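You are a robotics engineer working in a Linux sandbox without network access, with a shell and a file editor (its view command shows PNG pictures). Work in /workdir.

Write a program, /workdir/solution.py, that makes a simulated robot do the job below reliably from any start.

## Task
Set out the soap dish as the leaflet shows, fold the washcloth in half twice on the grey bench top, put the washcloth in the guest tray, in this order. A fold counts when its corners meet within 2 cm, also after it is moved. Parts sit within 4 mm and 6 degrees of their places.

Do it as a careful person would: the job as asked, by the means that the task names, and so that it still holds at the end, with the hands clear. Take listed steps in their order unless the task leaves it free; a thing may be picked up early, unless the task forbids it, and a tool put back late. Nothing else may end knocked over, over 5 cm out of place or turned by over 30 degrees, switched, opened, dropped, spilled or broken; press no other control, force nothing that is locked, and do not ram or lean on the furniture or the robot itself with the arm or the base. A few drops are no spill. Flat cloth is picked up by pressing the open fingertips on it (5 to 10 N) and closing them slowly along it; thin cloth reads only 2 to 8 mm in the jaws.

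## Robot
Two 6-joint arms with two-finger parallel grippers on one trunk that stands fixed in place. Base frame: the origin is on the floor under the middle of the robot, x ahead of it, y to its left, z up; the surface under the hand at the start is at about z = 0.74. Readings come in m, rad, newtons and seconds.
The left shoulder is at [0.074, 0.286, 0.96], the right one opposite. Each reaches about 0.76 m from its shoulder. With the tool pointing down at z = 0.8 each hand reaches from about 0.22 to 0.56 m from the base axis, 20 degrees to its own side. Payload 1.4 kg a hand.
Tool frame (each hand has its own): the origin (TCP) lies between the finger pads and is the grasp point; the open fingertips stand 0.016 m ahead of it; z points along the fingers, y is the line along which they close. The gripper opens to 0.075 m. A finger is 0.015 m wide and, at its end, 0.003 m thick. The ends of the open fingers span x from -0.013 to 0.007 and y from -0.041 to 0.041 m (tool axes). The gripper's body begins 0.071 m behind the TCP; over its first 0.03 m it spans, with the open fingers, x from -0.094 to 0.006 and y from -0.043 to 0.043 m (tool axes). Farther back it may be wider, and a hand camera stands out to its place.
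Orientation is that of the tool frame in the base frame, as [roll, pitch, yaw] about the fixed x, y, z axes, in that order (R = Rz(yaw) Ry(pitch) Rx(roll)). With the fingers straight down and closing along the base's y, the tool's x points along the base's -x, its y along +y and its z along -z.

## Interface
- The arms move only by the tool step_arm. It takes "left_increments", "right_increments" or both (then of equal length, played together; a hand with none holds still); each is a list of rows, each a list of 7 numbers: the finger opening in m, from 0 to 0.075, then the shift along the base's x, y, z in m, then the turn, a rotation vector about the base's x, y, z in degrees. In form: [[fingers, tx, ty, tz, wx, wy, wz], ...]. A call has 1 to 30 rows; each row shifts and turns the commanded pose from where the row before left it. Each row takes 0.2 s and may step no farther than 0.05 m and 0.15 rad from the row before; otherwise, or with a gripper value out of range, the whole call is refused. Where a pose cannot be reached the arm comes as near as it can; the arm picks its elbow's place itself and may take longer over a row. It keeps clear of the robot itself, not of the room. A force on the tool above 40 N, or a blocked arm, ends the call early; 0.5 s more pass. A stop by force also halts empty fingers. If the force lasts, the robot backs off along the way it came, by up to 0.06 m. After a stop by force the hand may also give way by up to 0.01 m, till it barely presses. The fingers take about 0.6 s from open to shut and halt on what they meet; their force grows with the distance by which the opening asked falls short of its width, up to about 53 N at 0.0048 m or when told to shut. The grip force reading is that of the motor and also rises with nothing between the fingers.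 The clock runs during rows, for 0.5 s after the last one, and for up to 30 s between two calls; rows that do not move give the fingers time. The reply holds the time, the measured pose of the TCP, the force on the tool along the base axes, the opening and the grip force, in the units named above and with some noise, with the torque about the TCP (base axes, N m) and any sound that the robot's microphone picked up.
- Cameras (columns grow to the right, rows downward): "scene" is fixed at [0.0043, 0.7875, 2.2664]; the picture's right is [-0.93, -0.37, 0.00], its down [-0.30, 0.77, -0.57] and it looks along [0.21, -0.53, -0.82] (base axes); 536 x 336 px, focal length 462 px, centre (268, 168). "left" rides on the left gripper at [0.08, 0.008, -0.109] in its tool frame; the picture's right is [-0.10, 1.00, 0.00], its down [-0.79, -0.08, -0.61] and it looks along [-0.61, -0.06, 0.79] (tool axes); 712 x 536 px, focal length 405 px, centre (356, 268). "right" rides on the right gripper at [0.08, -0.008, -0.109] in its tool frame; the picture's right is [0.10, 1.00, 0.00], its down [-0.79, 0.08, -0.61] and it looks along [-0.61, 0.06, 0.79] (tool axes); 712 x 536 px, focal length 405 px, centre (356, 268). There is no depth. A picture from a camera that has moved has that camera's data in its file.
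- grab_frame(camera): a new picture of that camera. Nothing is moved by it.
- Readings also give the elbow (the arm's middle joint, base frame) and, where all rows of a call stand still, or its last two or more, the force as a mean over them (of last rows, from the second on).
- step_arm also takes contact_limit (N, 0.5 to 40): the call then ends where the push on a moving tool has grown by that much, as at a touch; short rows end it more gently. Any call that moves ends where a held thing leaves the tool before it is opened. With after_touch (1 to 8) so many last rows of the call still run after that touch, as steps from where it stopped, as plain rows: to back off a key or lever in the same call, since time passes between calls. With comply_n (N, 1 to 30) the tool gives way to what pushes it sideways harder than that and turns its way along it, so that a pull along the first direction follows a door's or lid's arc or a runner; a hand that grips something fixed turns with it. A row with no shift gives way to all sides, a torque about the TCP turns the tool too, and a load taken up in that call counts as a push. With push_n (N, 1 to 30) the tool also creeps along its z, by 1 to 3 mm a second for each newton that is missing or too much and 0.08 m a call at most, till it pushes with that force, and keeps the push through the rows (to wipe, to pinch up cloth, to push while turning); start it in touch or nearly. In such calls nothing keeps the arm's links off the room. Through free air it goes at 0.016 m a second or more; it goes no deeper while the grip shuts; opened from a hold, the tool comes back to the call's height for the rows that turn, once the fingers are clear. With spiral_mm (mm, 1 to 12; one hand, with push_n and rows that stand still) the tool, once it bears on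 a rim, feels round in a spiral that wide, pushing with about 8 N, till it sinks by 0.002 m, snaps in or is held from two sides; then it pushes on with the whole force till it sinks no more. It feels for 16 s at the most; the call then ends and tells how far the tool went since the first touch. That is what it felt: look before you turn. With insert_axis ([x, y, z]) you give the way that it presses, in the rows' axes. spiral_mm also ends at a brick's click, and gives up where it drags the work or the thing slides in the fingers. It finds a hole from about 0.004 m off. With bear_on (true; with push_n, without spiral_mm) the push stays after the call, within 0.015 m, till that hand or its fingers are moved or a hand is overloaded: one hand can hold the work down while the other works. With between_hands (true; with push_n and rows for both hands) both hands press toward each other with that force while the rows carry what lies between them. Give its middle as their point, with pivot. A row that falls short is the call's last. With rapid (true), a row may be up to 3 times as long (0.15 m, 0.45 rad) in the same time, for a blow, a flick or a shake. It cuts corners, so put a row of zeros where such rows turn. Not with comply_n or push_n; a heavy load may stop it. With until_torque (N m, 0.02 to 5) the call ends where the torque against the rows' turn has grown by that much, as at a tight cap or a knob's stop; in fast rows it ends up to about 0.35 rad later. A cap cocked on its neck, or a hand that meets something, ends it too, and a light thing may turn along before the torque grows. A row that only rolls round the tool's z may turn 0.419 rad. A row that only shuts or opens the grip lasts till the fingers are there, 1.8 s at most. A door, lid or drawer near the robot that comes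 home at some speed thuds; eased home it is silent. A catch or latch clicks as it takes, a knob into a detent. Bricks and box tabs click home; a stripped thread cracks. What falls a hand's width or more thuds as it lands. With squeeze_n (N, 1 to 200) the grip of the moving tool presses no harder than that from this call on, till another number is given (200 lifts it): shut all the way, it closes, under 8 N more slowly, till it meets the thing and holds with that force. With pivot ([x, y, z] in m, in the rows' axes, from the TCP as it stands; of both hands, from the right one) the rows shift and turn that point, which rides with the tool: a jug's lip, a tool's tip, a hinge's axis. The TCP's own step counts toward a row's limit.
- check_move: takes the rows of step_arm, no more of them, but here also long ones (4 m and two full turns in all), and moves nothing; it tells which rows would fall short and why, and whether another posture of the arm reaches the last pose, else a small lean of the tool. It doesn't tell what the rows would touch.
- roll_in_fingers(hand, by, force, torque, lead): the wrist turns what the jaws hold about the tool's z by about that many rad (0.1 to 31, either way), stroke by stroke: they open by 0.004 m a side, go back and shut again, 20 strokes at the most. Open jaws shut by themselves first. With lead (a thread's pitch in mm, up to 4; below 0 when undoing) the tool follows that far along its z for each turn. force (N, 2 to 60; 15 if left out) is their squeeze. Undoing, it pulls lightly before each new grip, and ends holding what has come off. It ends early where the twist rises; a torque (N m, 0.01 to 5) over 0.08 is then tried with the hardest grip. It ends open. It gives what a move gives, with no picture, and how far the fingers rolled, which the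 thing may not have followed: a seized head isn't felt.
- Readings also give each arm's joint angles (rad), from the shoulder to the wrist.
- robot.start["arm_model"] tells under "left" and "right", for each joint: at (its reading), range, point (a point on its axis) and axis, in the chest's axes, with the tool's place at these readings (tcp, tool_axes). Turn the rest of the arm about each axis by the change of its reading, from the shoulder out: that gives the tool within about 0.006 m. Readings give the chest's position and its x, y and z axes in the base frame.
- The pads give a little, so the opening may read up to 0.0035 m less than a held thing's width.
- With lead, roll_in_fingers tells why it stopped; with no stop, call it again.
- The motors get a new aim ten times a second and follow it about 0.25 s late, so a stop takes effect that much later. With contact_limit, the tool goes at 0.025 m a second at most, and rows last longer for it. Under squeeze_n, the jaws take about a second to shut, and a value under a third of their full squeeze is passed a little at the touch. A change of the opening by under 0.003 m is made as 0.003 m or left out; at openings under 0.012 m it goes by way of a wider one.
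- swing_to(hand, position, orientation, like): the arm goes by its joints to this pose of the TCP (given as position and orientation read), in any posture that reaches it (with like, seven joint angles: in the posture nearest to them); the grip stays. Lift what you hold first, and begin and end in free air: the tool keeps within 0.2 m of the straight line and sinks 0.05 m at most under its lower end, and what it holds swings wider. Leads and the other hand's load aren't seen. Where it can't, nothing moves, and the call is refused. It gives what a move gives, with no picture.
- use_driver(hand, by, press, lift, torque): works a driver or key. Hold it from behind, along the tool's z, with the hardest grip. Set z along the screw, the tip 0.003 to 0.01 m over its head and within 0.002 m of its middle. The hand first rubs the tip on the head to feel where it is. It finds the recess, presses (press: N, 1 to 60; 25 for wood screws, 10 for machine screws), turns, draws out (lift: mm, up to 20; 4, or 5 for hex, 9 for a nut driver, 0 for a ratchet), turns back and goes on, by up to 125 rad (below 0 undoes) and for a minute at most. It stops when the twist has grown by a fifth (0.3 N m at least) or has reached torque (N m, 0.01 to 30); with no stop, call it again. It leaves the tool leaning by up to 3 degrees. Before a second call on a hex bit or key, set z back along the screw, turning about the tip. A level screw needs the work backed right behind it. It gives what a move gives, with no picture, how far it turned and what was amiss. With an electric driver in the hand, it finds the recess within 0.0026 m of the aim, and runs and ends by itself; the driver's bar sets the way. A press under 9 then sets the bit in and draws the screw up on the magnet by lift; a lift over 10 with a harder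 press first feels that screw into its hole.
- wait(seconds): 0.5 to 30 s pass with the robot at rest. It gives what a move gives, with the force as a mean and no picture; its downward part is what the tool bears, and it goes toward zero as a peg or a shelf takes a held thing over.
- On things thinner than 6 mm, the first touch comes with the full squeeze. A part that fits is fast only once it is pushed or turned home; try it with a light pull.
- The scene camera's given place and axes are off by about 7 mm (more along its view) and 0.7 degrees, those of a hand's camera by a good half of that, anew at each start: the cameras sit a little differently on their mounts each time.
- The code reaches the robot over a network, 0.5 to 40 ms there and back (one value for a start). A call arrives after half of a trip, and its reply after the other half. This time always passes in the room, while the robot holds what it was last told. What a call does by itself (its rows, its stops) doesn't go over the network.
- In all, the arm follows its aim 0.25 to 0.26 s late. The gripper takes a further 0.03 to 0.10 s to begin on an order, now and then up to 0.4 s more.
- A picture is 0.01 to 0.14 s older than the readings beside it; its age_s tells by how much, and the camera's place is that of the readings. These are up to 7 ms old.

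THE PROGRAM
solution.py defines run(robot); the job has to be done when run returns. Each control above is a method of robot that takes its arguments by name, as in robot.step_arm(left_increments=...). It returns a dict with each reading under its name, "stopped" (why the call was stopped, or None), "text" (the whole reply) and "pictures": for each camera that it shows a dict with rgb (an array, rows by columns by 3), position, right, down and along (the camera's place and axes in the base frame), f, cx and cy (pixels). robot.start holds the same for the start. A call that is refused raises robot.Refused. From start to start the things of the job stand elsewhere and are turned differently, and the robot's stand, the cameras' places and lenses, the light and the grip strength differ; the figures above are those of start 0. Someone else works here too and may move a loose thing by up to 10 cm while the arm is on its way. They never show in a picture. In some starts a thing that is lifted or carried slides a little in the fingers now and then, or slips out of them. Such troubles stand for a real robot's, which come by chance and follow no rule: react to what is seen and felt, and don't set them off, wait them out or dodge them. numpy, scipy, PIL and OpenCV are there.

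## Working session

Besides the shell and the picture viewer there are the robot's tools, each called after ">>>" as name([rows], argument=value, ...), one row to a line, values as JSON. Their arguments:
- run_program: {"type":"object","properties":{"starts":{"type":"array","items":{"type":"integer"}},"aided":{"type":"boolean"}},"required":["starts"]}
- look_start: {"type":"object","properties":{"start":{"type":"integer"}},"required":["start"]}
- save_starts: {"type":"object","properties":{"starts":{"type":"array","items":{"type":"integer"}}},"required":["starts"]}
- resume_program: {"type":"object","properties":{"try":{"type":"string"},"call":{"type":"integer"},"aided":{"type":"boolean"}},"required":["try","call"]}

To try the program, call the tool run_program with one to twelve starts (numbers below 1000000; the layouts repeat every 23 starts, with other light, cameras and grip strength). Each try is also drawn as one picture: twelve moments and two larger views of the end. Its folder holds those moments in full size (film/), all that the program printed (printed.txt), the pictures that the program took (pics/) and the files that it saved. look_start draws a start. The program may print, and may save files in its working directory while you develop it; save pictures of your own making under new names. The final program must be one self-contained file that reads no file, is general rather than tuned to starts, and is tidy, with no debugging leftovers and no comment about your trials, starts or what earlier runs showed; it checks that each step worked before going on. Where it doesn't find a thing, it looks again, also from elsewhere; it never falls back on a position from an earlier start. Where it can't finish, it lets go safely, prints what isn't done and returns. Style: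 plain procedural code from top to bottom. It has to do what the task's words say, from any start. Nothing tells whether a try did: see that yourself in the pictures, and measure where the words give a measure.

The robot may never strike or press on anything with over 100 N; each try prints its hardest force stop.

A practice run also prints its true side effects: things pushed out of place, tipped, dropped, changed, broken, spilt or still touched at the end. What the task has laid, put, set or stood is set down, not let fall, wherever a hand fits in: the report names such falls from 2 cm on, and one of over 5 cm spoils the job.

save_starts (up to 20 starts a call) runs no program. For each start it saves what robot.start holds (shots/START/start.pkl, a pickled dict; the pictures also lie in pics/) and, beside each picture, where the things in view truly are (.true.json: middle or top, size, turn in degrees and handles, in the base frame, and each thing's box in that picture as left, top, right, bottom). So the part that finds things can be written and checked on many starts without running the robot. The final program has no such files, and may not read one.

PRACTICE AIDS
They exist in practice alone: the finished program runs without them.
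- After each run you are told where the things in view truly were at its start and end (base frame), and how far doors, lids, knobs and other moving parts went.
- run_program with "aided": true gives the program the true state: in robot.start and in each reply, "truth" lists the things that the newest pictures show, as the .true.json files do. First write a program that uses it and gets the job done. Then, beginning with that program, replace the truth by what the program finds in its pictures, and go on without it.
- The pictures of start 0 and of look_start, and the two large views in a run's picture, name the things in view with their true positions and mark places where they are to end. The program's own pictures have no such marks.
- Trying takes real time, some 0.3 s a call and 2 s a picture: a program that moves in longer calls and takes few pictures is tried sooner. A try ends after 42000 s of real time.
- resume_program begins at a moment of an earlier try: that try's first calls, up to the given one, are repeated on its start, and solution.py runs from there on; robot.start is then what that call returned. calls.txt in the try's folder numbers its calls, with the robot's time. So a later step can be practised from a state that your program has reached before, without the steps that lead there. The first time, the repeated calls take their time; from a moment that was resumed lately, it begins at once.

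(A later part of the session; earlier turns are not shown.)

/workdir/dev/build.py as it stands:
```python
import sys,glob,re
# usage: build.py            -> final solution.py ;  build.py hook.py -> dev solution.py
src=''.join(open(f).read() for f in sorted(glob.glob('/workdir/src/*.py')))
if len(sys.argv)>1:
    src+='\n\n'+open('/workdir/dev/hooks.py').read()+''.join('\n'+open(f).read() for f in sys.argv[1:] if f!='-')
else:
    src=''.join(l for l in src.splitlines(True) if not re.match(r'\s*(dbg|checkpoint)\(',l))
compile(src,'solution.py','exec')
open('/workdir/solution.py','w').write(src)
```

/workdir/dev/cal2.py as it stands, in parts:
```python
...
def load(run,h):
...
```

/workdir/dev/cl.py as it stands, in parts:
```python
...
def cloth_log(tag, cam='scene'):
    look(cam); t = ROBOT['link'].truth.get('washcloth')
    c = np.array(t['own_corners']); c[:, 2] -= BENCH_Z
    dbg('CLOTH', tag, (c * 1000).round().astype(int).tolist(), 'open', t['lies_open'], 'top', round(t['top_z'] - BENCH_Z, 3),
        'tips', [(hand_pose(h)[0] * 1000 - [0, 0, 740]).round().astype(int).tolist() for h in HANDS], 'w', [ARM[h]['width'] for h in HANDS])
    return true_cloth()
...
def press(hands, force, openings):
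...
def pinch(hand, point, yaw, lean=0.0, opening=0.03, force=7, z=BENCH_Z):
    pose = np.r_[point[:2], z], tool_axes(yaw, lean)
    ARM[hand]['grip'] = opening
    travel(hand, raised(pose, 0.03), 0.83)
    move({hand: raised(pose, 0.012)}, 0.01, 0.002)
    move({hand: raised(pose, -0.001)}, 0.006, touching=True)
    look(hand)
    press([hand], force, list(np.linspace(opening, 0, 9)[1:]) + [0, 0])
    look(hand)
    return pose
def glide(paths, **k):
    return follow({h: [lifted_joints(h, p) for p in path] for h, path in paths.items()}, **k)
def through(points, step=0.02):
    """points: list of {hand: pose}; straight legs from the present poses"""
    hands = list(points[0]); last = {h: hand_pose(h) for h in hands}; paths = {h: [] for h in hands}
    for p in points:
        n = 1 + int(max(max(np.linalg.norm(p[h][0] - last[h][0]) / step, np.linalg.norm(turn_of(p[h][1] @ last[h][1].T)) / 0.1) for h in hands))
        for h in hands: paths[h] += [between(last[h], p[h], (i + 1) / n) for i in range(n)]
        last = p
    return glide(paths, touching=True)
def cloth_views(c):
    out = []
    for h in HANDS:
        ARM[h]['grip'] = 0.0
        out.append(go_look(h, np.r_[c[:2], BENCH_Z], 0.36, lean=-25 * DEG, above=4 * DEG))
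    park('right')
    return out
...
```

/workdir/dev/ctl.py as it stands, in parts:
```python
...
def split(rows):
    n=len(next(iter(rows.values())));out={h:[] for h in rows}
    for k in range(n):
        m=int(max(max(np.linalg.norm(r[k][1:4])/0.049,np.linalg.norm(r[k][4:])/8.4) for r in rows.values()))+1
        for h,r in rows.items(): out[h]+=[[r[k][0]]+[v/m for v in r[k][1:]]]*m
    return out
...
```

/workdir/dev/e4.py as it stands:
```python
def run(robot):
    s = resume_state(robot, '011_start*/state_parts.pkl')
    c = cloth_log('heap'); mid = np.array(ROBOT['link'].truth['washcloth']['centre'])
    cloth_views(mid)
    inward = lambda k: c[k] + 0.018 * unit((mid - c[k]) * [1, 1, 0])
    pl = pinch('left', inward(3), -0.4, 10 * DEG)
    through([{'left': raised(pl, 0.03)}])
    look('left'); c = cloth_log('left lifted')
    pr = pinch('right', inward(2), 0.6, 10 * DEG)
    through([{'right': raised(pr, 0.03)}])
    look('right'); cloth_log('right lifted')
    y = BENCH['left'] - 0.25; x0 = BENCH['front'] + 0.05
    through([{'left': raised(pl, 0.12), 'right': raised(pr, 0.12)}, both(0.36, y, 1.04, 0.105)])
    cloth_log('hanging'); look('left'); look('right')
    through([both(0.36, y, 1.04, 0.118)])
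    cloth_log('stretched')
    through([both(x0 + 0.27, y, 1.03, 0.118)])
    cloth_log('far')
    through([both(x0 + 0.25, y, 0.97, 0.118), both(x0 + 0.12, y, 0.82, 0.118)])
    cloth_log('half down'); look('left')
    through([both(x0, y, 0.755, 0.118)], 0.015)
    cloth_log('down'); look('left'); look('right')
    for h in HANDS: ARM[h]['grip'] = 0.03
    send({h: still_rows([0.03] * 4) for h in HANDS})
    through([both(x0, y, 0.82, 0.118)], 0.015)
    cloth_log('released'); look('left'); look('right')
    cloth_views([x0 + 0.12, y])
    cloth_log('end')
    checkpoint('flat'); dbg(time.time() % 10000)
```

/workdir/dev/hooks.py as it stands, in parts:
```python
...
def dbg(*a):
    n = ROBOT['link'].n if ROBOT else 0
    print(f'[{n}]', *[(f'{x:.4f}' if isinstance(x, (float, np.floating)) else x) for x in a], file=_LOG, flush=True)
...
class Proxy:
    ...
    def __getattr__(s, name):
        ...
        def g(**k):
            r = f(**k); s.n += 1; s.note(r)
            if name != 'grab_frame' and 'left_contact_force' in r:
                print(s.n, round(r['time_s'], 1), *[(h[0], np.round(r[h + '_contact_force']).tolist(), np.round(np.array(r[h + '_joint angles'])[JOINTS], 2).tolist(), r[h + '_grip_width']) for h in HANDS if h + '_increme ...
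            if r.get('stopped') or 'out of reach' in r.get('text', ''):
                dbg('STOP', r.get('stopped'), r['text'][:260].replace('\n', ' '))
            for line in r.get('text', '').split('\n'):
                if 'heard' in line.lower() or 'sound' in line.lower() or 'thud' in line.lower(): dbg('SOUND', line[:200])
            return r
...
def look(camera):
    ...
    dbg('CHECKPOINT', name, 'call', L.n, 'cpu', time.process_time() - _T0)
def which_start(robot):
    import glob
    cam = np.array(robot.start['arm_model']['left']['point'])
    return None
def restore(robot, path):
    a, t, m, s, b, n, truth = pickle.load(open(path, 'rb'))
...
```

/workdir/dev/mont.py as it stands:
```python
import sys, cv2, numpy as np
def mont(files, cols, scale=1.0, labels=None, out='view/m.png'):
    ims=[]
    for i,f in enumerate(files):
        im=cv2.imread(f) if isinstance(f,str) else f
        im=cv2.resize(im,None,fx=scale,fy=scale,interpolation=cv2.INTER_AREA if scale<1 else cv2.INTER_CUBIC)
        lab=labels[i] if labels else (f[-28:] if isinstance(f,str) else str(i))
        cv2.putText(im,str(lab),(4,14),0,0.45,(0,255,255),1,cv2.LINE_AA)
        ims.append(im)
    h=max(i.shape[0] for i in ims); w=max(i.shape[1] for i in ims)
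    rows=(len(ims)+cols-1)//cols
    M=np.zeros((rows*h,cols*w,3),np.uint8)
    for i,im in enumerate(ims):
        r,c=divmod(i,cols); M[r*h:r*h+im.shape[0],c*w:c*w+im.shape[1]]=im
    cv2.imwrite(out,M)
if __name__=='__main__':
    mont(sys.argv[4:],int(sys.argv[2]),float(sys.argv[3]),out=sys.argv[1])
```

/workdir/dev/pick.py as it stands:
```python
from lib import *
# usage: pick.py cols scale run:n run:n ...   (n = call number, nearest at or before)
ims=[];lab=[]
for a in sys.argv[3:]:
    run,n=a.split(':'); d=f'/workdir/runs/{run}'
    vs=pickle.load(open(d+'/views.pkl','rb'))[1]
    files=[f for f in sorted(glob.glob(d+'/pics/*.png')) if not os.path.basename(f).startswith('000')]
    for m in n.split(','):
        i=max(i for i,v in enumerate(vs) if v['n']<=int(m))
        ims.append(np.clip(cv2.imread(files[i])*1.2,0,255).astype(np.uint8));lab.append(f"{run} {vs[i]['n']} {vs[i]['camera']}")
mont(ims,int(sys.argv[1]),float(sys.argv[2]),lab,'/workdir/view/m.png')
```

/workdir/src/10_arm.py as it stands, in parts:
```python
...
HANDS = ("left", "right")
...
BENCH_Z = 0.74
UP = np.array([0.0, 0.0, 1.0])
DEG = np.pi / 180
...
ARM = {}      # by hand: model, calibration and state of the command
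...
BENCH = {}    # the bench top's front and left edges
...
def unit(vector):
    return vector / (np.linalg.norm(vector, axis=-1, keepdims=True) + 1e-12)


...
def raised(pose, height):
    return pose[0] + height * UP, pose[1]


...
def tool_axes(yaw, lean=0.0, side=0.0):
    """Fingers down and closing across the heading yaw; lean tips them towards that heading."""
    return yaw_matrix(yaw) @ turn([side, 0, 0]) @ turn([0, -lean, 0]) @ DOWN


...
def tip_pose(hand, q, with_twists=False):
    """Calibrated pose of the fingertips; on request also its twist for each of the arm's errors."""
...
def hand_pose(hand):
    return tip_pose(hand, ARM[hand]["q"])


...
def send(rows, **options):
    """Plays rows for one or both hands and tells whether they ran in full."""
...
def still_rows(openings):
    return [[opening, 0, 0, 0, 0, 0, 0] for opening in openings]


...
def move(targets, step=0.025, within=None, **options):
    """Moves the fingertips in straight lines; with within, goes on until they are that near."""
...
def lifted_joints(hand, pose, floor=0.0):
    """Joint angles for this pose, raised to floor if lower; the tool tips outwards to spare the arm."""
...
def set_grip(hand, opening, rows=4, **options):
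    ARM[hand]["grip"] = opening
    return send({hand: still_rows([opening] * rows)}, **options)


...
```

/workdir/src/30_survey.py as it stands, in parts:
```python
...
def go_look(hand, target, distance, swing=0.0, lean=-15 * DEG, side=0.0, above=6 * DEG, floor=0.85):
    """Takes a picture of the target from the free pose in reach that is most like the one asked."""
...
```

```bash
cd /workdir
cd dev; python3 pick.py 4 0.5 012_start0:355,358,360,365,368,374,375,382,385,386,390,391,394,399,401,373; ls ../runs/013_start14; grep -n "STOP" ../runs/013_start14/dbg.txt | cut -c1-60; sed -n 20,45p ../runs/013_start14/force.txt
```

```text
calls.txt
dbg.txt
film
film.png
force.txt
pics
printed.txt
solution.py
state_flat.pkl
views.pkl
6:[359] STOP None time_s: 535.7 left_position: [0.4772, 0.10
8:[368] STOP stopped in row 4 (right hand): the held thing l
10:[370] STOP None time_s: 548.0 left_position: [0.478, 0.10
12:[373] STOP None time_s: 548.9 left_position: [0.48, 0.102
14:[377] STOP None time_s: 552.1 left_position: [0.4007, 0.1
362 540.3 ('r', [4.0, 3.0, -1.0], [0.82, 0.8, 1.57, 0.63, 1.63, 0.29], 0.03)
363 541.2 ('r', [1.0, -1.0, -1.0], [0.83, 0.8, 1.57, 0.63, 1.63, 0.29], 0.03)
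364 542.2 ('r', [0.0, -1.0, -1.0], [0.82, 0.8, 1.56, 0.63, 1.63, 0.29], 0.03)
365 543.5 ('r', [-1.0, 0.0, 6.0], [0.82, 0.81, 1.57, 0.61, 1.63, 0.29], 0.03)
367 544.7 ('r', [-0.0, -1.0, 12.0], [0.82, 0.81, 1.57, 0.61, 1.63, 0.29], 0.0298)
368 547.0 ('r', [-1.0, 0.0, 4.0], [0.82, 0.81, 1.57, 0.61, 1.64, 0.29], 0.0156)
370 548.0 ('r', [-0.0, -1.0, -1.0], [0.82, 0.78, 1.53, 0.65, 1.64, 0.29], 0.005)
373 548.9 ('l', [-1.0, 0.0, -1.0], [0.44, 0.88, 1.34, 0.71, 1.56, 0.0], 0.0022) ('r', [-0.0, -0.0, -1.0], [0.82, 0.77, 1.52, 0.67, 1.64, 0.29], 0.005)
377 552.1 ('l', [-1.0, 1.0, -1.0], [0.41, 0.49, 1.11, 1.44, 1.56, -0.03], 0.0022) ('r', [-1.0, -1.0, -2.0], [0.7, 0.62, 0.88, 1.52, 1.59, 0.17], 0.005)
379 555.5 ('l', [-5.0, -0.0, -3.0], [0.25, 0.65, 0.82, 0.91, 1.56, -0.18], 0.0022) ('r', [-0.0, 0.0, 1.0], [0.44, 0.66, 0.89, 0.75, 1.58, -0.1], 0.0048)
381 560.2 ('l', [5.0, -2.0, -1.0], [0.33, 0.81, 1.27, 1.03, 1.54, -0.1], 0.002) ('r', [-6.0, -3.0, -1.0], [0.56, 0.98, 0.9, 1.21, 1.57, 0.02], 0.0044)
384 563.2 ('l', [4.0, -2.0, -1.0], [0.44, 0.54, 2.02, 0.53, 1.54, 0.01], 0.002) ('r', [4.0, 3.0, -1.0], [0.71, 0.71, 1.67, 0.74, 1.57, 0.18], 0.0044)
388 564.8 ('l', [2.0, -2.0, -1.0], [0.44, 0.54, 2.04, 0.52, 1.56, 0.01], 0.03) ('r', [2.0, 1.0, -0.0], [0.71, 0.71, 1.67, 0.76, 1.59, 0.18], 0.0304)
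389 566.4 ('l', [-1.0, -0.0, -2.0], [0.44, 0.4, 1.92, 0.77, 1.56, 0.0], 0.03) ('r', [-1.0, 0.0, -2.0], [0.7, 0.6, 1.57, 0.96, 1.59, 0.18], 0.0304)
393 571.7 ('r', [2.0, -0.0, 0.0], [-0.34, -0.15, 1.84, 1.36, 1.58, 0.08], 0.0304)
394 575.3 ('l', [-4.0, 3.0, -1.0], [0.53, 0.6, 1.16, 1.41, 1.56, -0.05], 0.0)
395 576.0 ('l', [-4.0, 3.0, -2.0], [0.53, 0.6, 1.16, 1.41, 1.56, -0.05], 0.0)
397 580.3 ('l', [2.0, 0.0, 1.0], [-0.37, -0.13, 1.92, 1.24, 1.56, -0.04], 0.0)
398 585.5 ('r', [-6.0, -5.0, -1.0], [0.7, 0.94, 0.72, 1.52, 1.56, 0.04], 0.0)
399 586.2 ('r', [-5.0, -5.0, -1.0], [0.7, 0.94, 0.72, 1.52, 1.56, 0.04], 0.0)
401 591.6 ('r', [1.0, -0.0, 2.0], [-0.31, -0.08, 1.85, 1.34, 1.6, 0.12], 0.0)
403 592.4 ('l', [3.0, 0.0, 2.0], [-0.37, -0.13, 1.92, 1.24, 1.56, -0.04], 0.0)
```

View /workdir/view/m.png

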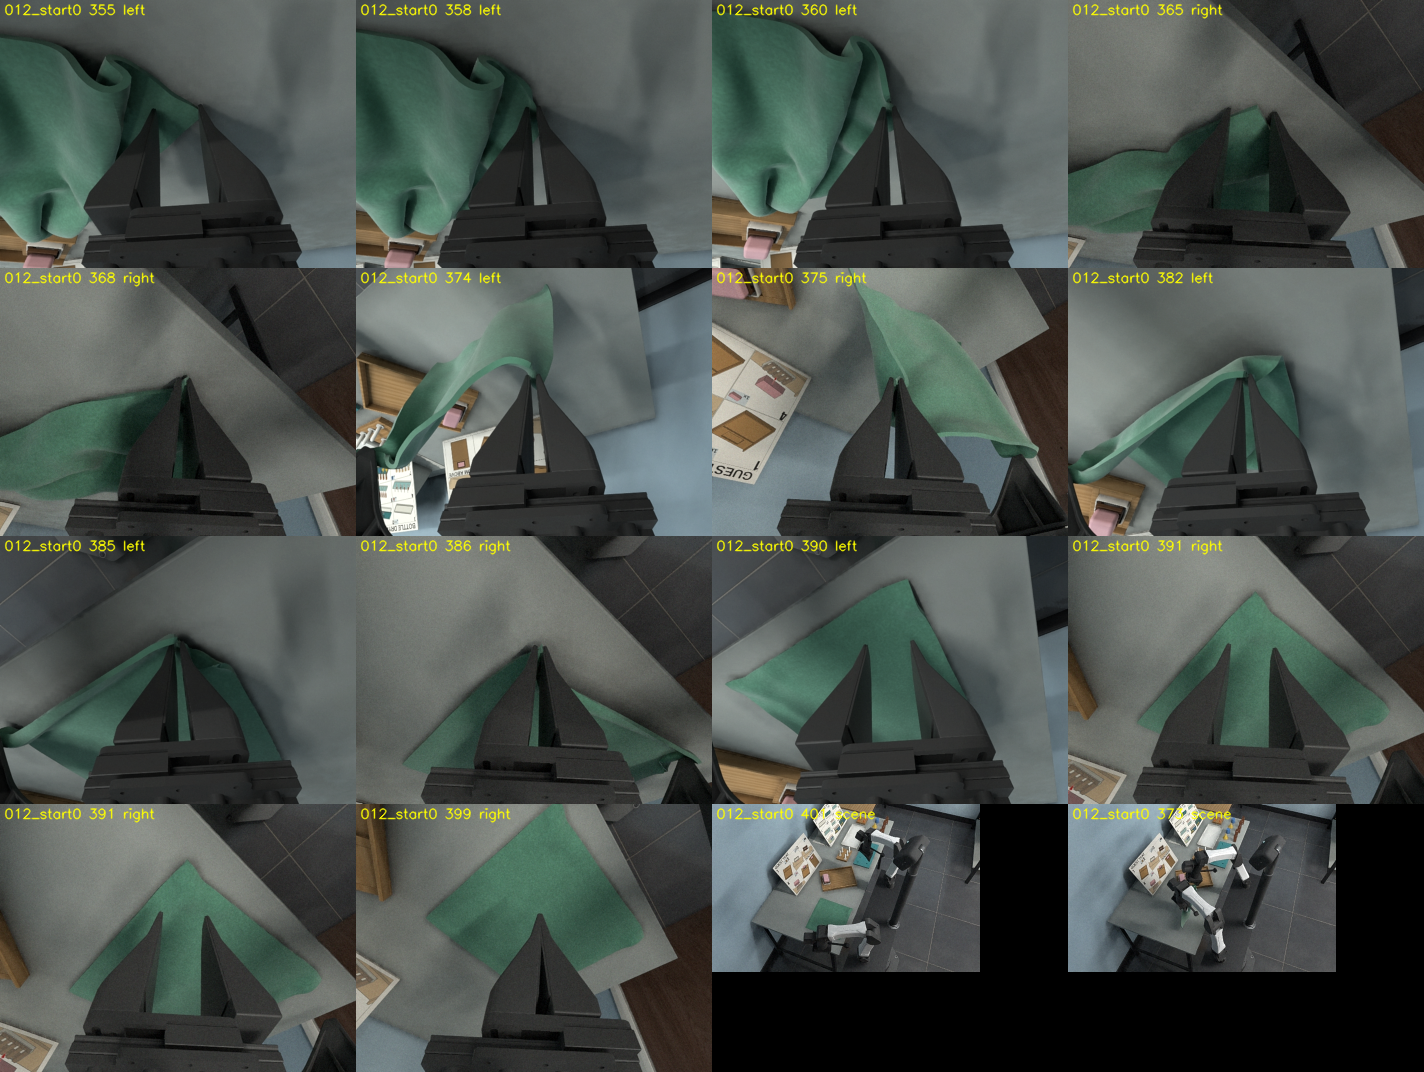

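```bash
cd /workdir; grep -h "STOP" runs/011_start*/dbg.txt | cut -c1-200 | head; sed -n 355,380p runs/013_start14/calls.txt; grep -rh "out of reach" runs/00*/printed.txt | cut -c1-400 | head -5; sed -n 8,20p runs/013_start14/force.txt
```

```text
[153] STOP None time_s: 274.6 left_position: [0.6129, 0.0512, 0.8788] left_orientation: [-3.108, 0.564, 2.812] left_contact_force: [-1.5, 1.4, 0.7] left_moment: [0.03, 0.06, 0.01] left_grip_width: 0.0
[259] STOP None time_s: 384.8 left_position: [0.2665, 0.3727, 0.9926] left_orientation: [-3.13, 0.112, -2.733] left_contact_force: [0.7, 0.3, -0.3] left_moment: [0.0, 0.0, -0.01] left_grip_width: 0.05
[137] STOP stopped in row 6 (right hand): the held thing left the tool; the commanded pose is now the measured one time_s: 241.9 left_position: [0.2726, 0.3819, 0.9838] left_orientation: [-3.129, 0.11
[274] STOP stopped in row 6 (right hand): the held thing left the tool; the commanded pose is now the measured one time_s: 422.6 left_position: [0.2718, 0.3811, 0.9849] left_orientation: [-3.128, 0.12
[145] STOP None time_s: 266.4 left_position: [0.2736, 0.3724, 0.9977] left_orientation: [-3.135, 0.092, -2.808] left_contact_force: [1.9, 0.0, 0.9] left_moment: [-0.02, -0.09, 0.03] left_grip_width: 0
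[149] STOP None time_s: 274.5 left_position: [0.2733, 0.3724, 0.9977] left_orientation: [-3.135, 0.092, -2.808] left_contact_force: [1.6, 1.6, 0.9] left_moment: [-0.01, -0.07, 0.03] left_grip_width: 0
[237] STOP None time_s: 341.3 left_position: [0.5511, 0.1296, 0.8734] left_orientation: [-3.121, 0.098, -1.613] left_contact_force: [0.6, -0.4, 0.5] left_moment: [-0.04, 0.04, -0.03] left_grip_width: 
[188] STOP None time_s: 301.1 left_position: [0.2515, -0.1287, 0.8094] left_orientation: [3.11, 0.126, 0.475] left_contact_force: [0.2, -0.4, 0.8] left_moment: [0.08, 0.02, 0.03] left_grip_width: 0.04
[192] STOP None time_s: 303.4 left_position: [0.2526, -0.1312, 0.8092] left_orientation: [3.1, 0.125, 0.471] left_contact_force: [-0.1, -0.3, 0.1] left_moment: [0.05, -0.02, 0.05] left_grip_width: 0.0
[122] STOP stopped in row 6 (left hand): the force on the tool passed its limit at 40 N (the readings are from after the stop); the commanded pose is now the measured one time_s: 234.5 left_position: 
355 530.0 s grab_frame
356 531.4 s step_arm
357 531.4 s grab_frame
358 531.4 s grab_frame
359 535.7 s step_arm
360 538.2 s step_arm
361 539.3 s step_arm
362 540.3 s step_arm
363 541.2 s step_arm
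364 542.2 s step_arm
365 543.5 s step_arm
366 543.5 s grab_frame
367 544.7 s step_arm
368 547.0 s step_arm
369 547.1 s grab_frame
370 548.0 s step_arm
371 548.1 s grab_frame
372 548.1 s grab_frame
373 548.9 s step_arm
374 549.0 s grab_frame
375 549.0 s grab_frame
376 549.0 s grab_frame
377 552.1 s step_arm
378 552.1 s grab_frame
379 555.5 s step_arm
380 555.5 s grab_frame
346 520.6 ('l', [-0.0, 1.0, 2.0], [0.43, 0.91, 1.38, 0.66, 1.56, 0.01], 0.03)
347 521.5 ('l', [2.0, -2.0, 0.0], [0.44, 0.91, 1.38, 0.65, 1.57, 0.01], 0.03)
348 522.4 ('l', [4.0, -2.0, -1.0], [0.44, 0.9, 1.4, 0.64, 1.57, 0.01], 0.03)
349 523.4 ('l', [3.0, -2.0, -0.0], [0.44, 0.9, 1.4, 0.64, 1.57, 0.01], 0.03)
350 524.3 ('l', [2.0, -1.0, 0.0], [0.44, 0.9, 1.4, 0.64, 1.57, 0.01], 0.03)
351 525.6 ('l', [-1.0, 2.0, 5.0], [0.44, 0.9, 1.4, 0.63, 1.57, 0.01], 0.03)
353 526.8 ('l', [-1.0, 1.0, 13.0], [0.44, 0.91, 1.4, 0.62, 1.57, 0.01], 0.0298)
354 530.0 ('l', [0.0, -1.0, 16.0], [0.44, 0.91, 1.4, 0.62, 1.54, 0.02], 0.0024)
356 531.4 ('l', [-0.0, -0.0, -2.0], [0.44, 0.88, 1.37, 0.67, 1.56, 0.0], 0.0022)
359 535.7 ('r', [-3.0, -4.0, 1.0], [0.79, 0.66, 1.45, 0.91, 1.62, 0.28], 0.03)
360 538.2 ('r', [0.0, -0.0, 3.0], [0.83, 0.82, 1.54, 0.64, 1.64, 0.3], 0.03)
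361 539.3 ('r', [2.0, 4.0, 0.0], [0.82, 0.81, 1.55, 0.63, 1.64, 0.29], 0.03)
362 540.3 ('r', [4.0, 3.0, -1.0], [0.82, 0.8, 1.57, 0.63, 1.63, 0.29], 0.03)
```

```bash
cd /workdir; python3 - <<'EOF'
p='dev/hooks.py'; s=open(p).read()
s=s.replace("""dbg('STOP', r.get('stopped'), r['text'][:260].replace('\\n', ' '))""","""dbg('STOP', r.get('stopped'), [l[:300] for l in r['text'].split('\\n') if not l.startswith(('left_', 'right_', 'chest', 'time_s', 'stopped'))])""")
s=s.replace("""def which_start(robot):
    import glob
    cam = np.array(robot.start['arm_model']['left']['point'])
    return None
""","")
open(p,'w').write(s)
s=open('dev/e4.py').read()
s=s[:s.index("    cloth_log('released')")]
for a in ("look('left'); look('right')","look('left'); ","look('right'); ","; look('left')"): s=s.replace(a,"")
s=s.replace("; \n","\n").replace("    cloth_views(mid)\n","")
s+='''    c = cloth_log('flat')
    # fold 1, near to far
    mid = c.mean(0); ins = 0.02
    inward = lambda k: c[k] + ins * unit((mid - c[k]) * [1, 1, 0])
    yaws = {'left': -0.3, 'right': 0.5}
    pl = pinch('left', inward(3), yaws['left'], 0.0)
    through([{'left': raised(pl, 0.012)}])
    pr = pinch('right', inward(2), yaws['right'], 0.0)
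    through([{'right': raised(pr, 0.012)}])
    cloth_log('pinched')
    a = {'left': pl[0], 'right': pr[0]}; b = {'left': inward(0), 'right': inward(1)}
    def arc(a, b, shares, rise=0.42, end=0.012):
        return [{h: (np.r_[(a[h] + (b[h] - a[h]) * (1 - np.cos(t)) / 2)[:2], BENCH_Z + end + rise * np.linalg.norm(b[h] - a[h]) * np.sin(t)], tool_axes(yaws[h])) for h in a} for t in np.pi * np.array(shares)]
    through(arc(a, b, np.linspace(0.1, 0.5, 5)))
    cloth_log('top'); look('left')
    through(arc(a, b, np.linspace(0.6, 1, 5)), 0.015)
    cloth_log('over'); look('left'); look('right')
    for h in HANDS: ARM[h]['grip'] = 0.03
    send({h: still_rows([0.01, 0.02, 0.03, 0.03]) for h in HANDS})
    through([{h: raised(hand_pose(h), 0.06) for h in HANDS}], 0.012)
    c = cloth_log('fold 1'); look('left'); look('right')
    ARM['left']['grip'] = 0.0; go_look('left', c.mean(0) - [0.06, 0, 0], 0.3, lean=-20 * DEG)
    # fold 2, left to right
    far_l, far_r = (c[0] + c[3]) / 2, (c[1] + c[2]) / 2
    along = unit((far_r - far_l) * [1, 1, 0]); back = np.cross(along, UP)
    yaws = {'left': np.arctan2(along[1], along[0]) + np.pi / 2}
    a = {'left': far_l + back * 0.06 + along * 0.012}; b = {'left': far_r + back * 0.06 - along * 0.012}
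    pinch('left', a['left'], yaws['left'], 0.0, 0.04)
    through(arc(a, b, np.linspace(0.1, 0.5, 5), end=0.018))
    cloth_log('top'); look('left')
    through(arc(a, b, np.linspace(0.6, 1, 5), end=0.018), 0.015)
    cloth_log('over'); look('left')
    set_grip('left', 0.04)
    through([{'left': raised(hand_pose('left'), 0.06)}], 0.012)
    c = cloth_log('fold 2'); look('left')
    ARM['right']['grip'] = 0.0; go_look('right', c.mean(0) + back * 0.06 - along * 0.06, 0.28, lean=-15 * DEG)
    cloth_log('end')
'''
open('dev/e5.py','w').write(s)
EOF
python3 dev/build.py dev/cl.py dev/e5.py; head -30 dev/e5.py | tail -26
```

```text
    pl = pinch('left', inward(3), -0.4, 10 * DEG)
    through([{'left': raised(pl, 0.03)}])
    c = cloth_log('left lifted')
    pr = pinch('right', inward(2), 0.6, 10 * DEG)
    through([{'right': raised(pr, 0.03)}])
    cloth_log('right lifted')
    y = BENCH['left'] - 0.25; x0 = BENCH['front'] + 0.05
    through([{'left': raised(pl, 0.12), 'right': raised(pr, 0.12)}, both(0.36, y, 1.04, 0.105)])
    cloth_log('hanging')
    through([both(0.36, y, 1.04, 0.118)])
    cloth_log('stretched')
    through([both(x0 + 0.27, y, 1.03, 0.118)])
    cloth_log('far')
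    through([both(x0 + 0.25, y, 0.97, 0.118), both(x0 + 0.12, y, 0.82, 0.118)])
    cloth_log('half down')
    through([both(x0, y, 0.755, 0.118)], 0.015)
    cloth_log('down')
    for h in HANDS: ARM[h]['grip'] = 0.03
    send({h: still_rows([0.03] * 4) for h in HANDS})
    through([both(x0, y, 0.82, 0.118)], 0.015)
    c = cloth_log('flat')
    # fold 1, near to far
    mid = c.mean(0); ins = 0.02
    inward = lambda k: c[k] + ins * unit((mid - c[k]) * [1, 1, 0])
    yaws = {'left': -0.3, 'right': 0.5}
    pl = pinch('left', inward(3), yaws['left'], 0.0)
```

>>> resume_program(try="011_start0", call=340, aided=true)

```text
start 0: the program ran to its end; ended at 639 s after 102 calls; force stops 0; side effects: none; picture: runs/014_start0/film.png
truly, at the start (base frame, m): guest tray middle [0.485, -0.297, 0.753], turned -57.0 degrees; soap dish middle [0.413, 0.224, 0.749], turned -151.0 degrees; slatted soap rest middle [0.559, -0.079, 0.751], turned -10.0 degrees; soap bar middle [0.637, 0.025, 0.753], turned 18.0 degrees; washcloth middle [0.409, 0.01, 0.758], its own corners [[0.441, 0.012, 0.743], [0.488, -0.087, 0.743], [0.267, 0.005, 0.746], [0.412, 0.153, 0.744]], 43% lying open; grey bench top top [0.585, -0.45, 0.74], turned -90.0 degrees; guest tray top [0.453, -0.319, 0.745], turned -57.0 degrees; long peg middle [0.505, -0.517, 0.783], turned -90.0 degrees; long peg middle [0.505, -0.565, 0.783], turned -90.0 degrees; long peg middle [0.565, -0.541, 0.783], turned -90.0 degrees; long peg block middle [0.535, -0.565, 0.75], turned -90.0 degrees
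truly, at the end (base frame, m): guest tray middle [0.485, -0.297, 0.753], turned -57.0 degrees; soap dish middle [0.57, -0.244, 0.754], turned 123.0 degrees; slatted soap rest middle [0.57, -0.247, 0.76], turned -57.0 degrees; soap bar middle [0.568, -0.242, 0.784], turned -57.0 degrees; washcloth middle [0.506, -0.016, 0.756], its own corners [[0.474, -0.018, 0.769], [0.538, -0.056, 0.743], [0.61, -0.048, 0.745], [0.507, 0.042, 0.777]], 27% lying open; grey bench top top [0.585, -0.45, 0.74], turned -90.0 degrees
```

```bash
cd /workdir; tail -n +12 runs/014*/dbg.txt; python3 -c "
import pickle;print([(v['n'],v['camera'][0]) for v in pickle.load(open('runs/014_start0/views.pkl','rb'))[1] if v['camera']!='scene'])"
```

```text
[374] CLOTH half down [[596, 158, 3], [551, -114, 3], [394, -61, 84], [406, 170, 74]] open 0.6900 top 0.0870 tips [[415, 168, 78], [413, -60, 78]] w [0.0027, 0.0037]
[376] CLOTH down [[535, 205, 3], [548, -73, 3], [281, -64, 23], [290, 170, 13]] open 0.9200 top 0.0250 tips [[298, 166, 17], [299, -62, 17]] w [0.0027, 0.0037]
[379] CLOTH flat [[535, 205, 3], [548, -73, 3], [274, -70, 14], [266, 197, 4]] open 0.9900 top 0.0140 tips [[299, 168, 81], [299, -61, 81]] w [0.0298, 0.0298]
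[384] pressed [('(0.2791 0.1840 0.7423 | 162.2)', [1.9, 1.8, 12.2])]
[385] closed [('(0.2764 0.1754 0.7429 | 162.8)', 0.0027)]
[396] pressed [('(0.2911 -0.0546 0.7427 | -151.0)', [2.2, 0.6, 13.0])]
[397] closed [('(0.2907 -0.0546 0.7426 | -151.0)', 0.0037)]
[400] CLOTH pinched [[525, 208, 3], [541, -69, 3], [264, -60, 4], [267, 180, 21]] open 0.9500 top 0.0230 tips [[284, 177, 15], [288, -56, 7]] w [0.0026, 0.0037]
[402] CLOTH top [[525, 208, 3], [540, -70, 3], [389, -56, 112], [387, 183, 119]] open 0.5300 top 0.1220 tips [[404, 182, 113], [416, -52, 114]] w [0.0026, 0.0037]
[405] CLOTH over [[525, 208, 3], [540, -70, 3], [510, -54, 10], [505, 183, 21]] open 0.4300 top 0.0310 tips [[522, 183, 14], [537, -50, 17]] w [0.0026, 0.0037]
[410] CLOTH fold 1 [[519, 206, 3], [540, -70, 3], [527, -74, 20], [495, 193, 20]] open 0.4400 top 0.0240 tips [[520, 189, 69], [543, -52, 74]] w [0.0303, 0.0296]
[425] pressed [('(0.4479 0.1775 0.7444 | -174.5)', [0.5, -1.1, 10.6])]
[426] closed [('(0.4474 0.1764 0.7449 | -174.6)', 0.0088)]
[429] CLOTH top [[463, 98, 93], [535, -57, 3], [607, -51, 5], [475, 102, 17]] open 0.3200 top 0.1380 tips [[460, 49, 126], [265, -371, 243]] w [0.0077, 0.0296]
[432] CLOTH over [[480, -14, 39], [537, -58, 3], [609, -50, 5], [501, 39, 39]] open 0.2400 top 0.0670 tips [[473, -74, 27], [264, -371, 243]] w [0.0077, 0.0296]
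[436] CLOTH fold 2 [[474, -18, 29], [538, -56, 3], [610, -48, 5], [507, 42, 38]] open 0.2700 top 0.0460 tips [[474, -80, 85], [264, -371, 243]] w [0.0396, 0.0296]
[442] CLOTH end [[474, -18, 29], [538, -56, 3], [610, -48, 5], [507, 42, 37]] open 0.2700 top 0.0430 tips [[264, 370, 243], [414, -11, 130]] w [0.0396, 0.0]
[(349, 'l'), (352, 'l'), (361, 'r'), (364, 'r'), (383, 'l'), (386, 'l'), (395, 'r'), (398, 'r'), (403, 'l'), (406, 'l'), (407, 'r'), (411, 'l'), (412, 'r'), (416, 'l'), (424, 'l'), (427, 'l'), (430, 'l'), (433, 'l'), (437, 'l'), (441, 'r')]
```

```bash
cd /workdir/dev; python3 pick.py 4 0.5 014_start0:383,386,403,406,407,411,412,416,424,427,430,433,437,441
```

```text
(no output)
```

View /workdir/view/m.png

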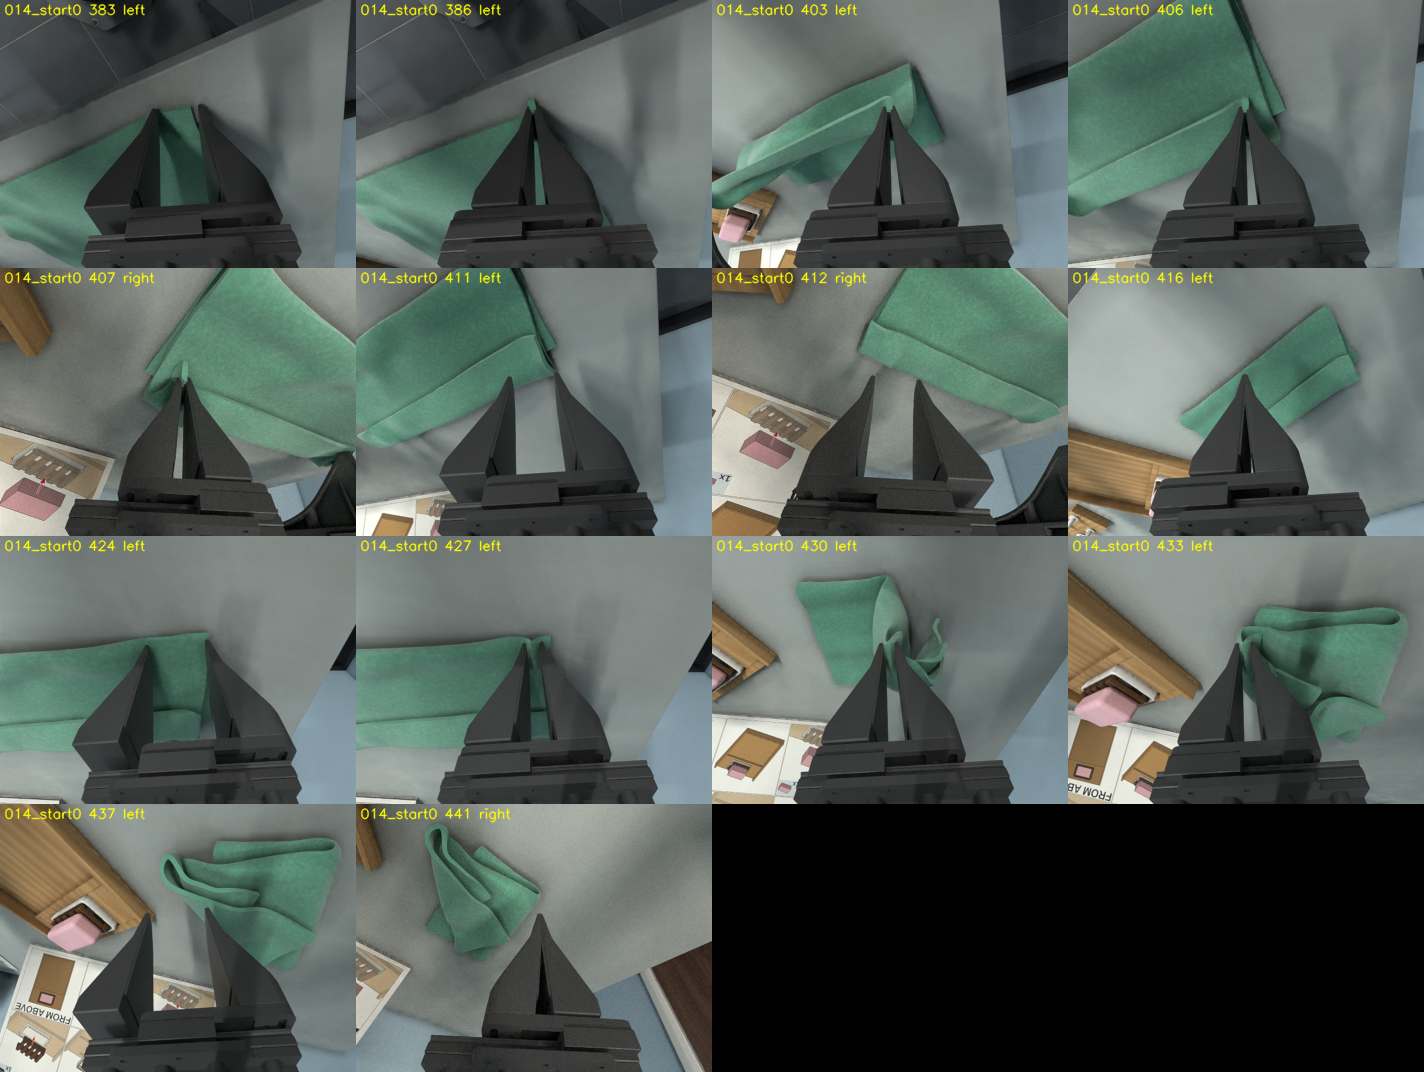

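```bash
cd /workdir; python3 - <<'EOF'
s=open('dev/cl.py').read()
s=s.replace("    return glide(paths, touching=True)","    return glide(paths)")
s=s.replace("""    look(hand)
    press(""","""    if LOOKS: look(hand)
    press(""").replace("""[0, 0])
    look(hand)""","""[0, 0])
    if LOOKS: look(hand)""").replace("import glob\n","import glob\nLOOKS = []\n")
s+='''
def arc(a, b, axes, shares, rise=0.42, end=0.012):
    return [{h: (np.r_[(a[h] + (b[h] - a[h]) * (1 - np.cos(t)) / 2)[:2], BENCH_Z + end + rise * np.linalg.norm(b[h] - a[h]) * np.sin(t)], axes[h]) for h in a} for t in np.pi * np.array(shares)]
def exact(poses, within=0.002, **k):
    return move({h: tip_pose(h, lifted_joints(h, p)) for h, p in poses.items()}, 0.008, within, **k)
def flat(v): return unit(v * [1, 1, 0])
def ang(v): return np.arctan2(v[1], v[0])
'''
open('dev/cl.py','w').write(s)
s=open('dev/e5.py').read()
s=s[:s.index("    # fold 1")].replace("y = BENCH['left'] - 0.25","y = BENCH['left'] - 0.19")
s+='''    LOOKS.append(1)
    fw = flat(c[0] + c[1] - c[2] - c[3]); lf = np.cross(UP, fw)
    axes = {'left': tool_axes(ang(-lf), 12 * DEG), 'right': tool_axes(ang(lf), 12 * DEG)}
    a = {'left': c[3] - 0.018 * lf + 0.008 * fw, 'right': c[2] + 0.018 * lf + 0.008 * fw}
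    b = {'left': c[0] - 0.018 * lf - 0.018 * fw, 'right': c[1] + 0.018 * lf - 0.018 * fw}
    for h, sg in zip(HANDS, (-1, 1)):
        p = pinch(h, a[h], ang(sg * lf), 12 * DEG, 0.024)
        through([{h: raised(p, 0.012)}])
    cloth_log('pinched')
    through(arc(a, b, axes, np.linspace(0.1, 0.5, 5)))
    cloth_log('top'); look('left')
    through(arc(a, b, axes, np.linspace(0.6, 0.93, 4)), 0.015)
    exact(arc(a, b, axes, [0.95])[0])
    cloth_log('nearly'); look('left')
    exact(arc(a, b, axes, [1], end=0.010)[0], None, touching=True)
    cloth_log('over'); look('left'); look('right')
    for h in HANDS: ARM[h]['grip'] = 0.03
    send({h: still_rows([0.01, 0.02, 0.03, 0.03]) for h in HANDS})
    through([{h: raised(hand_pose(h), 0.06) for h in HANDS}], 0.012)
    c = cloth_log('fold 1'); look('left'); look('right')
    ARM['left']['grip'] = 0.0; go_look('left', c.mean(0) - [0.06, 0, 0], 0.3, lean=-20 * DEG)
    # fold 2, left to right
    far_l, far_r = (c[0] + c[3]) / 2, (c[1] + c[2]) / 2
    along = flat(far_r - far_l); back = np.cross(along, UP)
    axes = {'left': tool_axes(ang(-back), 5 * DEG)}
    a = {'left': far_l + back * 0.055 + along * 0.010}; b = {'left': far_r + back * 0.055 - along * 0.022}
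    pinch('left', a['left'], ang(-back), 5 * DEG, 0.032)
    through(arc(a, b, axes, np.linspace(0.1, 0.5, 5), end=0.018))
    cloth_log('top'); look('left')
    through(arc(a, b, axes, np.linspace(0.6, 0.8, 3), end=0.018), 0.015)
    cloth_log('0.8'); look('left')
    exact(arc(a, b, axes, [0.95], end=0.018)[0])
    exact(arc(a, b, axes, [1], end=0.018)[0], None, touching=True)
    cloth_log('over'); look('left')
    set_grip('left', 0.04)
    through([{'left': raised(hand_pose('left'), 0.06)}], 0.012)
    c = cloth_log('fold 2'); look('left')
    ARM['right']['grip'] = 0.0; go_look('right', c.mean(0) + back * 0.06 - along * 0.06, 0.28, lean=-15 * DEG)
    c = cloth_log('folded')
    # carry
    edge = c.mean(0) + back * 0.05
    p = pinch('right', edge - along * 0.012, ang(-back), 15 * DEG, 0.045)
    through([{'right': raised(p, 0.05)}, {'right': (p[0] - along * 0.08 + 0.17 * UP, p[1])}])
    cloth_log('carried'); look('right')
    through([{'right': (p[0] - along * 0.06 + 0.13 * UP, p[1])}, {'right': (p[0] + along * 0.02 + 0.015 * UP, p[1])}], 0.015)
    cloth_log('laid'); look('right')
    set_grip('right', 0.045)
    through([{'right': raised(hand_pose('right'), 0.08)}], 0.012)
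    cloth_log('end'); look('right')
'''
open('dev/e6.py','w').write(s)
EOF
python3 dev/build.py dev/cl.py dev/e6.py
```

```text
(no output)
```

>>> resume_program(try="011_start0", call=340, aided=true)

```text
start 0: the program ran to its end; ended at 698 s after 135 calls; force stops 0; side effects: none; picture: runs/015_start0/film.png
truly, at the start (base frame, m): guest tray middle [0.485, -0.297, 0.753], turned -57.0 degrees; soap dish middle [0.413, 0.224, 0.749], turned -151.0 degrees; slatted soap rest middle [0.559, -0.079, 0.751], turned -10.0 degrees; soap bar middle [0.637, 0.025, 0.753], turned 18.0 degrees; washcloth middle [0.409, 0.01, 0.758], its own corners [[0.441, 0.012, 0.743], [0.488, -0.087, 0.743], [0.267, 0.005, 0.746], [0.412, 0.153, 0.744]], 43% lying open; grey bench top top [0.585, -0.45, 0.74], turned -90.0 degrees; guest tray top [0.453, -0.319, 0.745], turned -57.0 degrees; long peg middle [0.505, -0.517, 0.783], turned -90.0 degrees; long peg middle [0.505, -0.565, 0.783], turned -90.0 degrees; long peg middle [0.565, -0.541, 0.783], turned -90.0 degrees; long peg block middle [0.535, -0.565, 0.75], turned -90.0 degrees
truly, at the end (base frame, m): guest tray middle [0.485, -0.297, 0.753], turned -57.0 degrees; soap dish middle [0.57, -0.244, 0.754], turned 123.0 degrees; slatted soap rest middle [0.57, -0.247, 0.76], turned -57.0 degrees; soap bar middle [0.568, -0.242, 0.784], turned -57.0 degrees; washcloth middle [0.481, 0.204, 0.756], its own corners [[0.508, 0.315, 0.739], [0.507, 0.193, 0.742], [0.426, 0.209, 0.763], [0.543, 0.257, 0.766]], 31% lying open; grey bench top top [0.585, -0.45, 0.74], turned -90.0 degrees; guest tray top [0.453, -0.318, 0.745], turned -57.0 degrees
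```

```bash
cd /workdir; tail -n +14 runs/015*/dbg.txt; cd dev; cat > hv.py <<'EOF'
from lib import *
# hv.py run cols scale first last : montage of the hand pictures of a run between two calls
run,cols,scale,a,b=sys.argv[1],int(sys.argv[2]),float(sys.argv[3]),int(sys.argv[4]),int(sys.argv[5])
d=f'/workdir/runs/{run}'; vs=pickle.load(open(d+'/views.pkl','rb'))[1]
files=[f for f in sorted(glob.glob(d+'/pics/*.png')) if not os.path.basename(f).startswith('000')]
sel=[(v,f) for v,f in zip(vs,files) if v['camera']!='scene' and a<=v['n']<=b]
mont([np.clip(cv2.imread(f)[:430]*1.3,0,255).astype(np.uint8) for v,f in sel],cols,scale,[f"{v['n']} {v['camera']}" for v,f in sel],'/workdir/view/m.png')
EOF
python3 hv.py 015_start0 4 0.5 0 999
```

```text
[375] CLOTH flat [[538, 263, 3], [547, -14, 3], [272, -5, 13], [271, 259, 3]] open 1.0000 top 0.0140 tips [[296, 231, 80], [297, -3, 79]] w [0.0298, 0.0304]
[384] pressed [('(0.2782 0.2419 0.7446 | 89.9)', [-2.6, -1.2, 23.2])]
[385] closed [('(0.2851 0.2417 0.7444 | 89.6)', 0.0034)]
[396] pressed [('(0.2811 0.0103 0.7436 | -90.9)', [-0.8, -1.8, 13.0])]
[397] STOP stopped in row 6 (right hand): the held thing left the tool; the commanded pose is now the measured one ["right joints allow a turn about the tool's z of: [2.618, -1.396]"]
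[397] closed [('(0.2882 0.0106 0.7450 | -90.7)', 0.0053)]
[400] CLOTH pinched [[539, 262, 3], [547, -14, 3], [275, -6, 5], [275, 252, 18]] open 0.9900 top 0.0180 tips [[284, 239, 12], [304, 36, 39]] w [0.0024, 0.0]
[402] CLOTH top [[553, 260, 3], [537, -15, 3], [270, 37, 3], [388, 257, 111]] open 0.8000 top 0.1110 tips [[397, 246, 104], [408, 3, 115]] w [0.0024, 0.0]
[410] CLOTH nearly [[556, 259, 3], [536, -15, 3], [314, 86, 4], [511, 257, 36]] open 0.6600 top 0.0360 tips [[519, 245, 29], [526, 3, 25]] w [0.0024, 0.0]
[413] CLOTH over [[551, 263, 3], [536, -14, 3], [320, 94, 4], [509, 257, 17]] open 0.6400 top 0.0330 tips [[517, 247, 8], [531, 6, 14]] w [0.0024, 0.0]
[418] CLOTH fold 1 [[544, 266, 3], [538, -11, 3], [319, 93, 4], [506, 264, 17]] open 0.6400 top 0.0330 tips [[515, 248, 60], [526, 1, 62]] w [0.0303, 0.0299]
[431] pressed [('(0.4696 0.2781 0.7444 | 157.1)', [-0.7, 0.7, 12.7])]
[432] STOP stopped in row 7 (left hand): the held thing left the tool; the commanded pose is now the measured one ["left joints allow a turn about the tool's z of: [1.745, -2.443]"]
[432] closed [('(0.4675 0.2728 0.7458 | 157.3)', 0.0041)]
[435] CLOTH top [[552, 263, 3], [537, -11, 3], [319, 93, 4], [513, 261, 17]] open 0.6500 top 0.0320 tips [[443, 174, 137], [262, -377, 241]] w [0.0, 0.0299]
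[438] CLOTH 0.8 [[552, 263, 3], [537, -11, 3], [319, 93, 4], [513, 261, 17]] open 0.6500 top 0.0320 tips [[395, 105, 72], [262, -377, 241]] w [0.0, 0.0299]
[443] CLOTH over [[552, 263, 3], [537, -11, 3], [319, 93, 4], [513, 261, 17]] open 0.6500 top 0.0320 tips [[387, 85, 19], [262, -377, 241]] w [0.0, 0.0299]
[447] CLOTH fold 2 [[552, 263, 3], [537, -11, 3], [319, 93, 4], [513, 261, 17]] open 0.6500 top 0.0320 tips [[387, 84, 80], [262, -377, 241]] w [0.0399, 0.0299]
[454] CLOTH folded [[552, 263, 3], [537, -11, 3], [319, 93, 4], [513, 261, 17]] open 0.6500 top 0.0320 tips [[268, 377, 243], [368, 102, 155]] w [0.0399, 0.0]
[458] STOP stopped in row 2 (right hand): the arm was blocked; the commanded pose is now the measured one ["right joints allow a turn about the tool's z of: [0.698, 0.0]", 'stops so far: 1']
[461] STOP stopped in row 3 (right hand): the arm was blocked; the commanded pose is now the measured one ['right hand out of reach, approached as far as the arm can: row 2 (row 2: joint 4 at its end (1 is at the shoulder); short by 0.009 m and 0.035 rad)', "right joints allow a turn about the tool's z of: [0.698, 0.0]", 'stops so far: 2']
[463] pressed [('(0.3875 0.1166 0.7467 | 156.3)', [1.9, 2.4, 11.8])]
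[464] STOP stopped in row 4 (right hand): the held thing left the tool; the commanded pose is now the measured one ["right joints allow a turn about the tool's z of: [0.698, 0.0]", 'stops so far: 2']
[464] closed [('(0.3875 0.1167 0.7490 | 156.3)', 0.0228)]
[467] CLOTH carried [[510, 283, 3], [507, 188, 3], [446, 287, 87], [527, 329, 73]] open 0.1900 top 0.1870 tips [[267, 377, 243], [480, 261, 172]] w [0.0399, 0.0065]
[470] CLOTH laid [[510, 315, -2], [506, 193, 3], [424, 228, 16], [522, 279, 30]] open 0.2200 top 0.0820 tips [[267, 377, 243], [440, 180, 56]] w [0.0399, 0.0061]
[474] CLOTH end [[508, 315, -1], [507, 193, 2], [426, 209, 23], [543, 257, 26]] open 0.3100 top 0.0550 tips [[267, 377, 243], [446, 187, 156]] w [0.0399, 0.0452]
```

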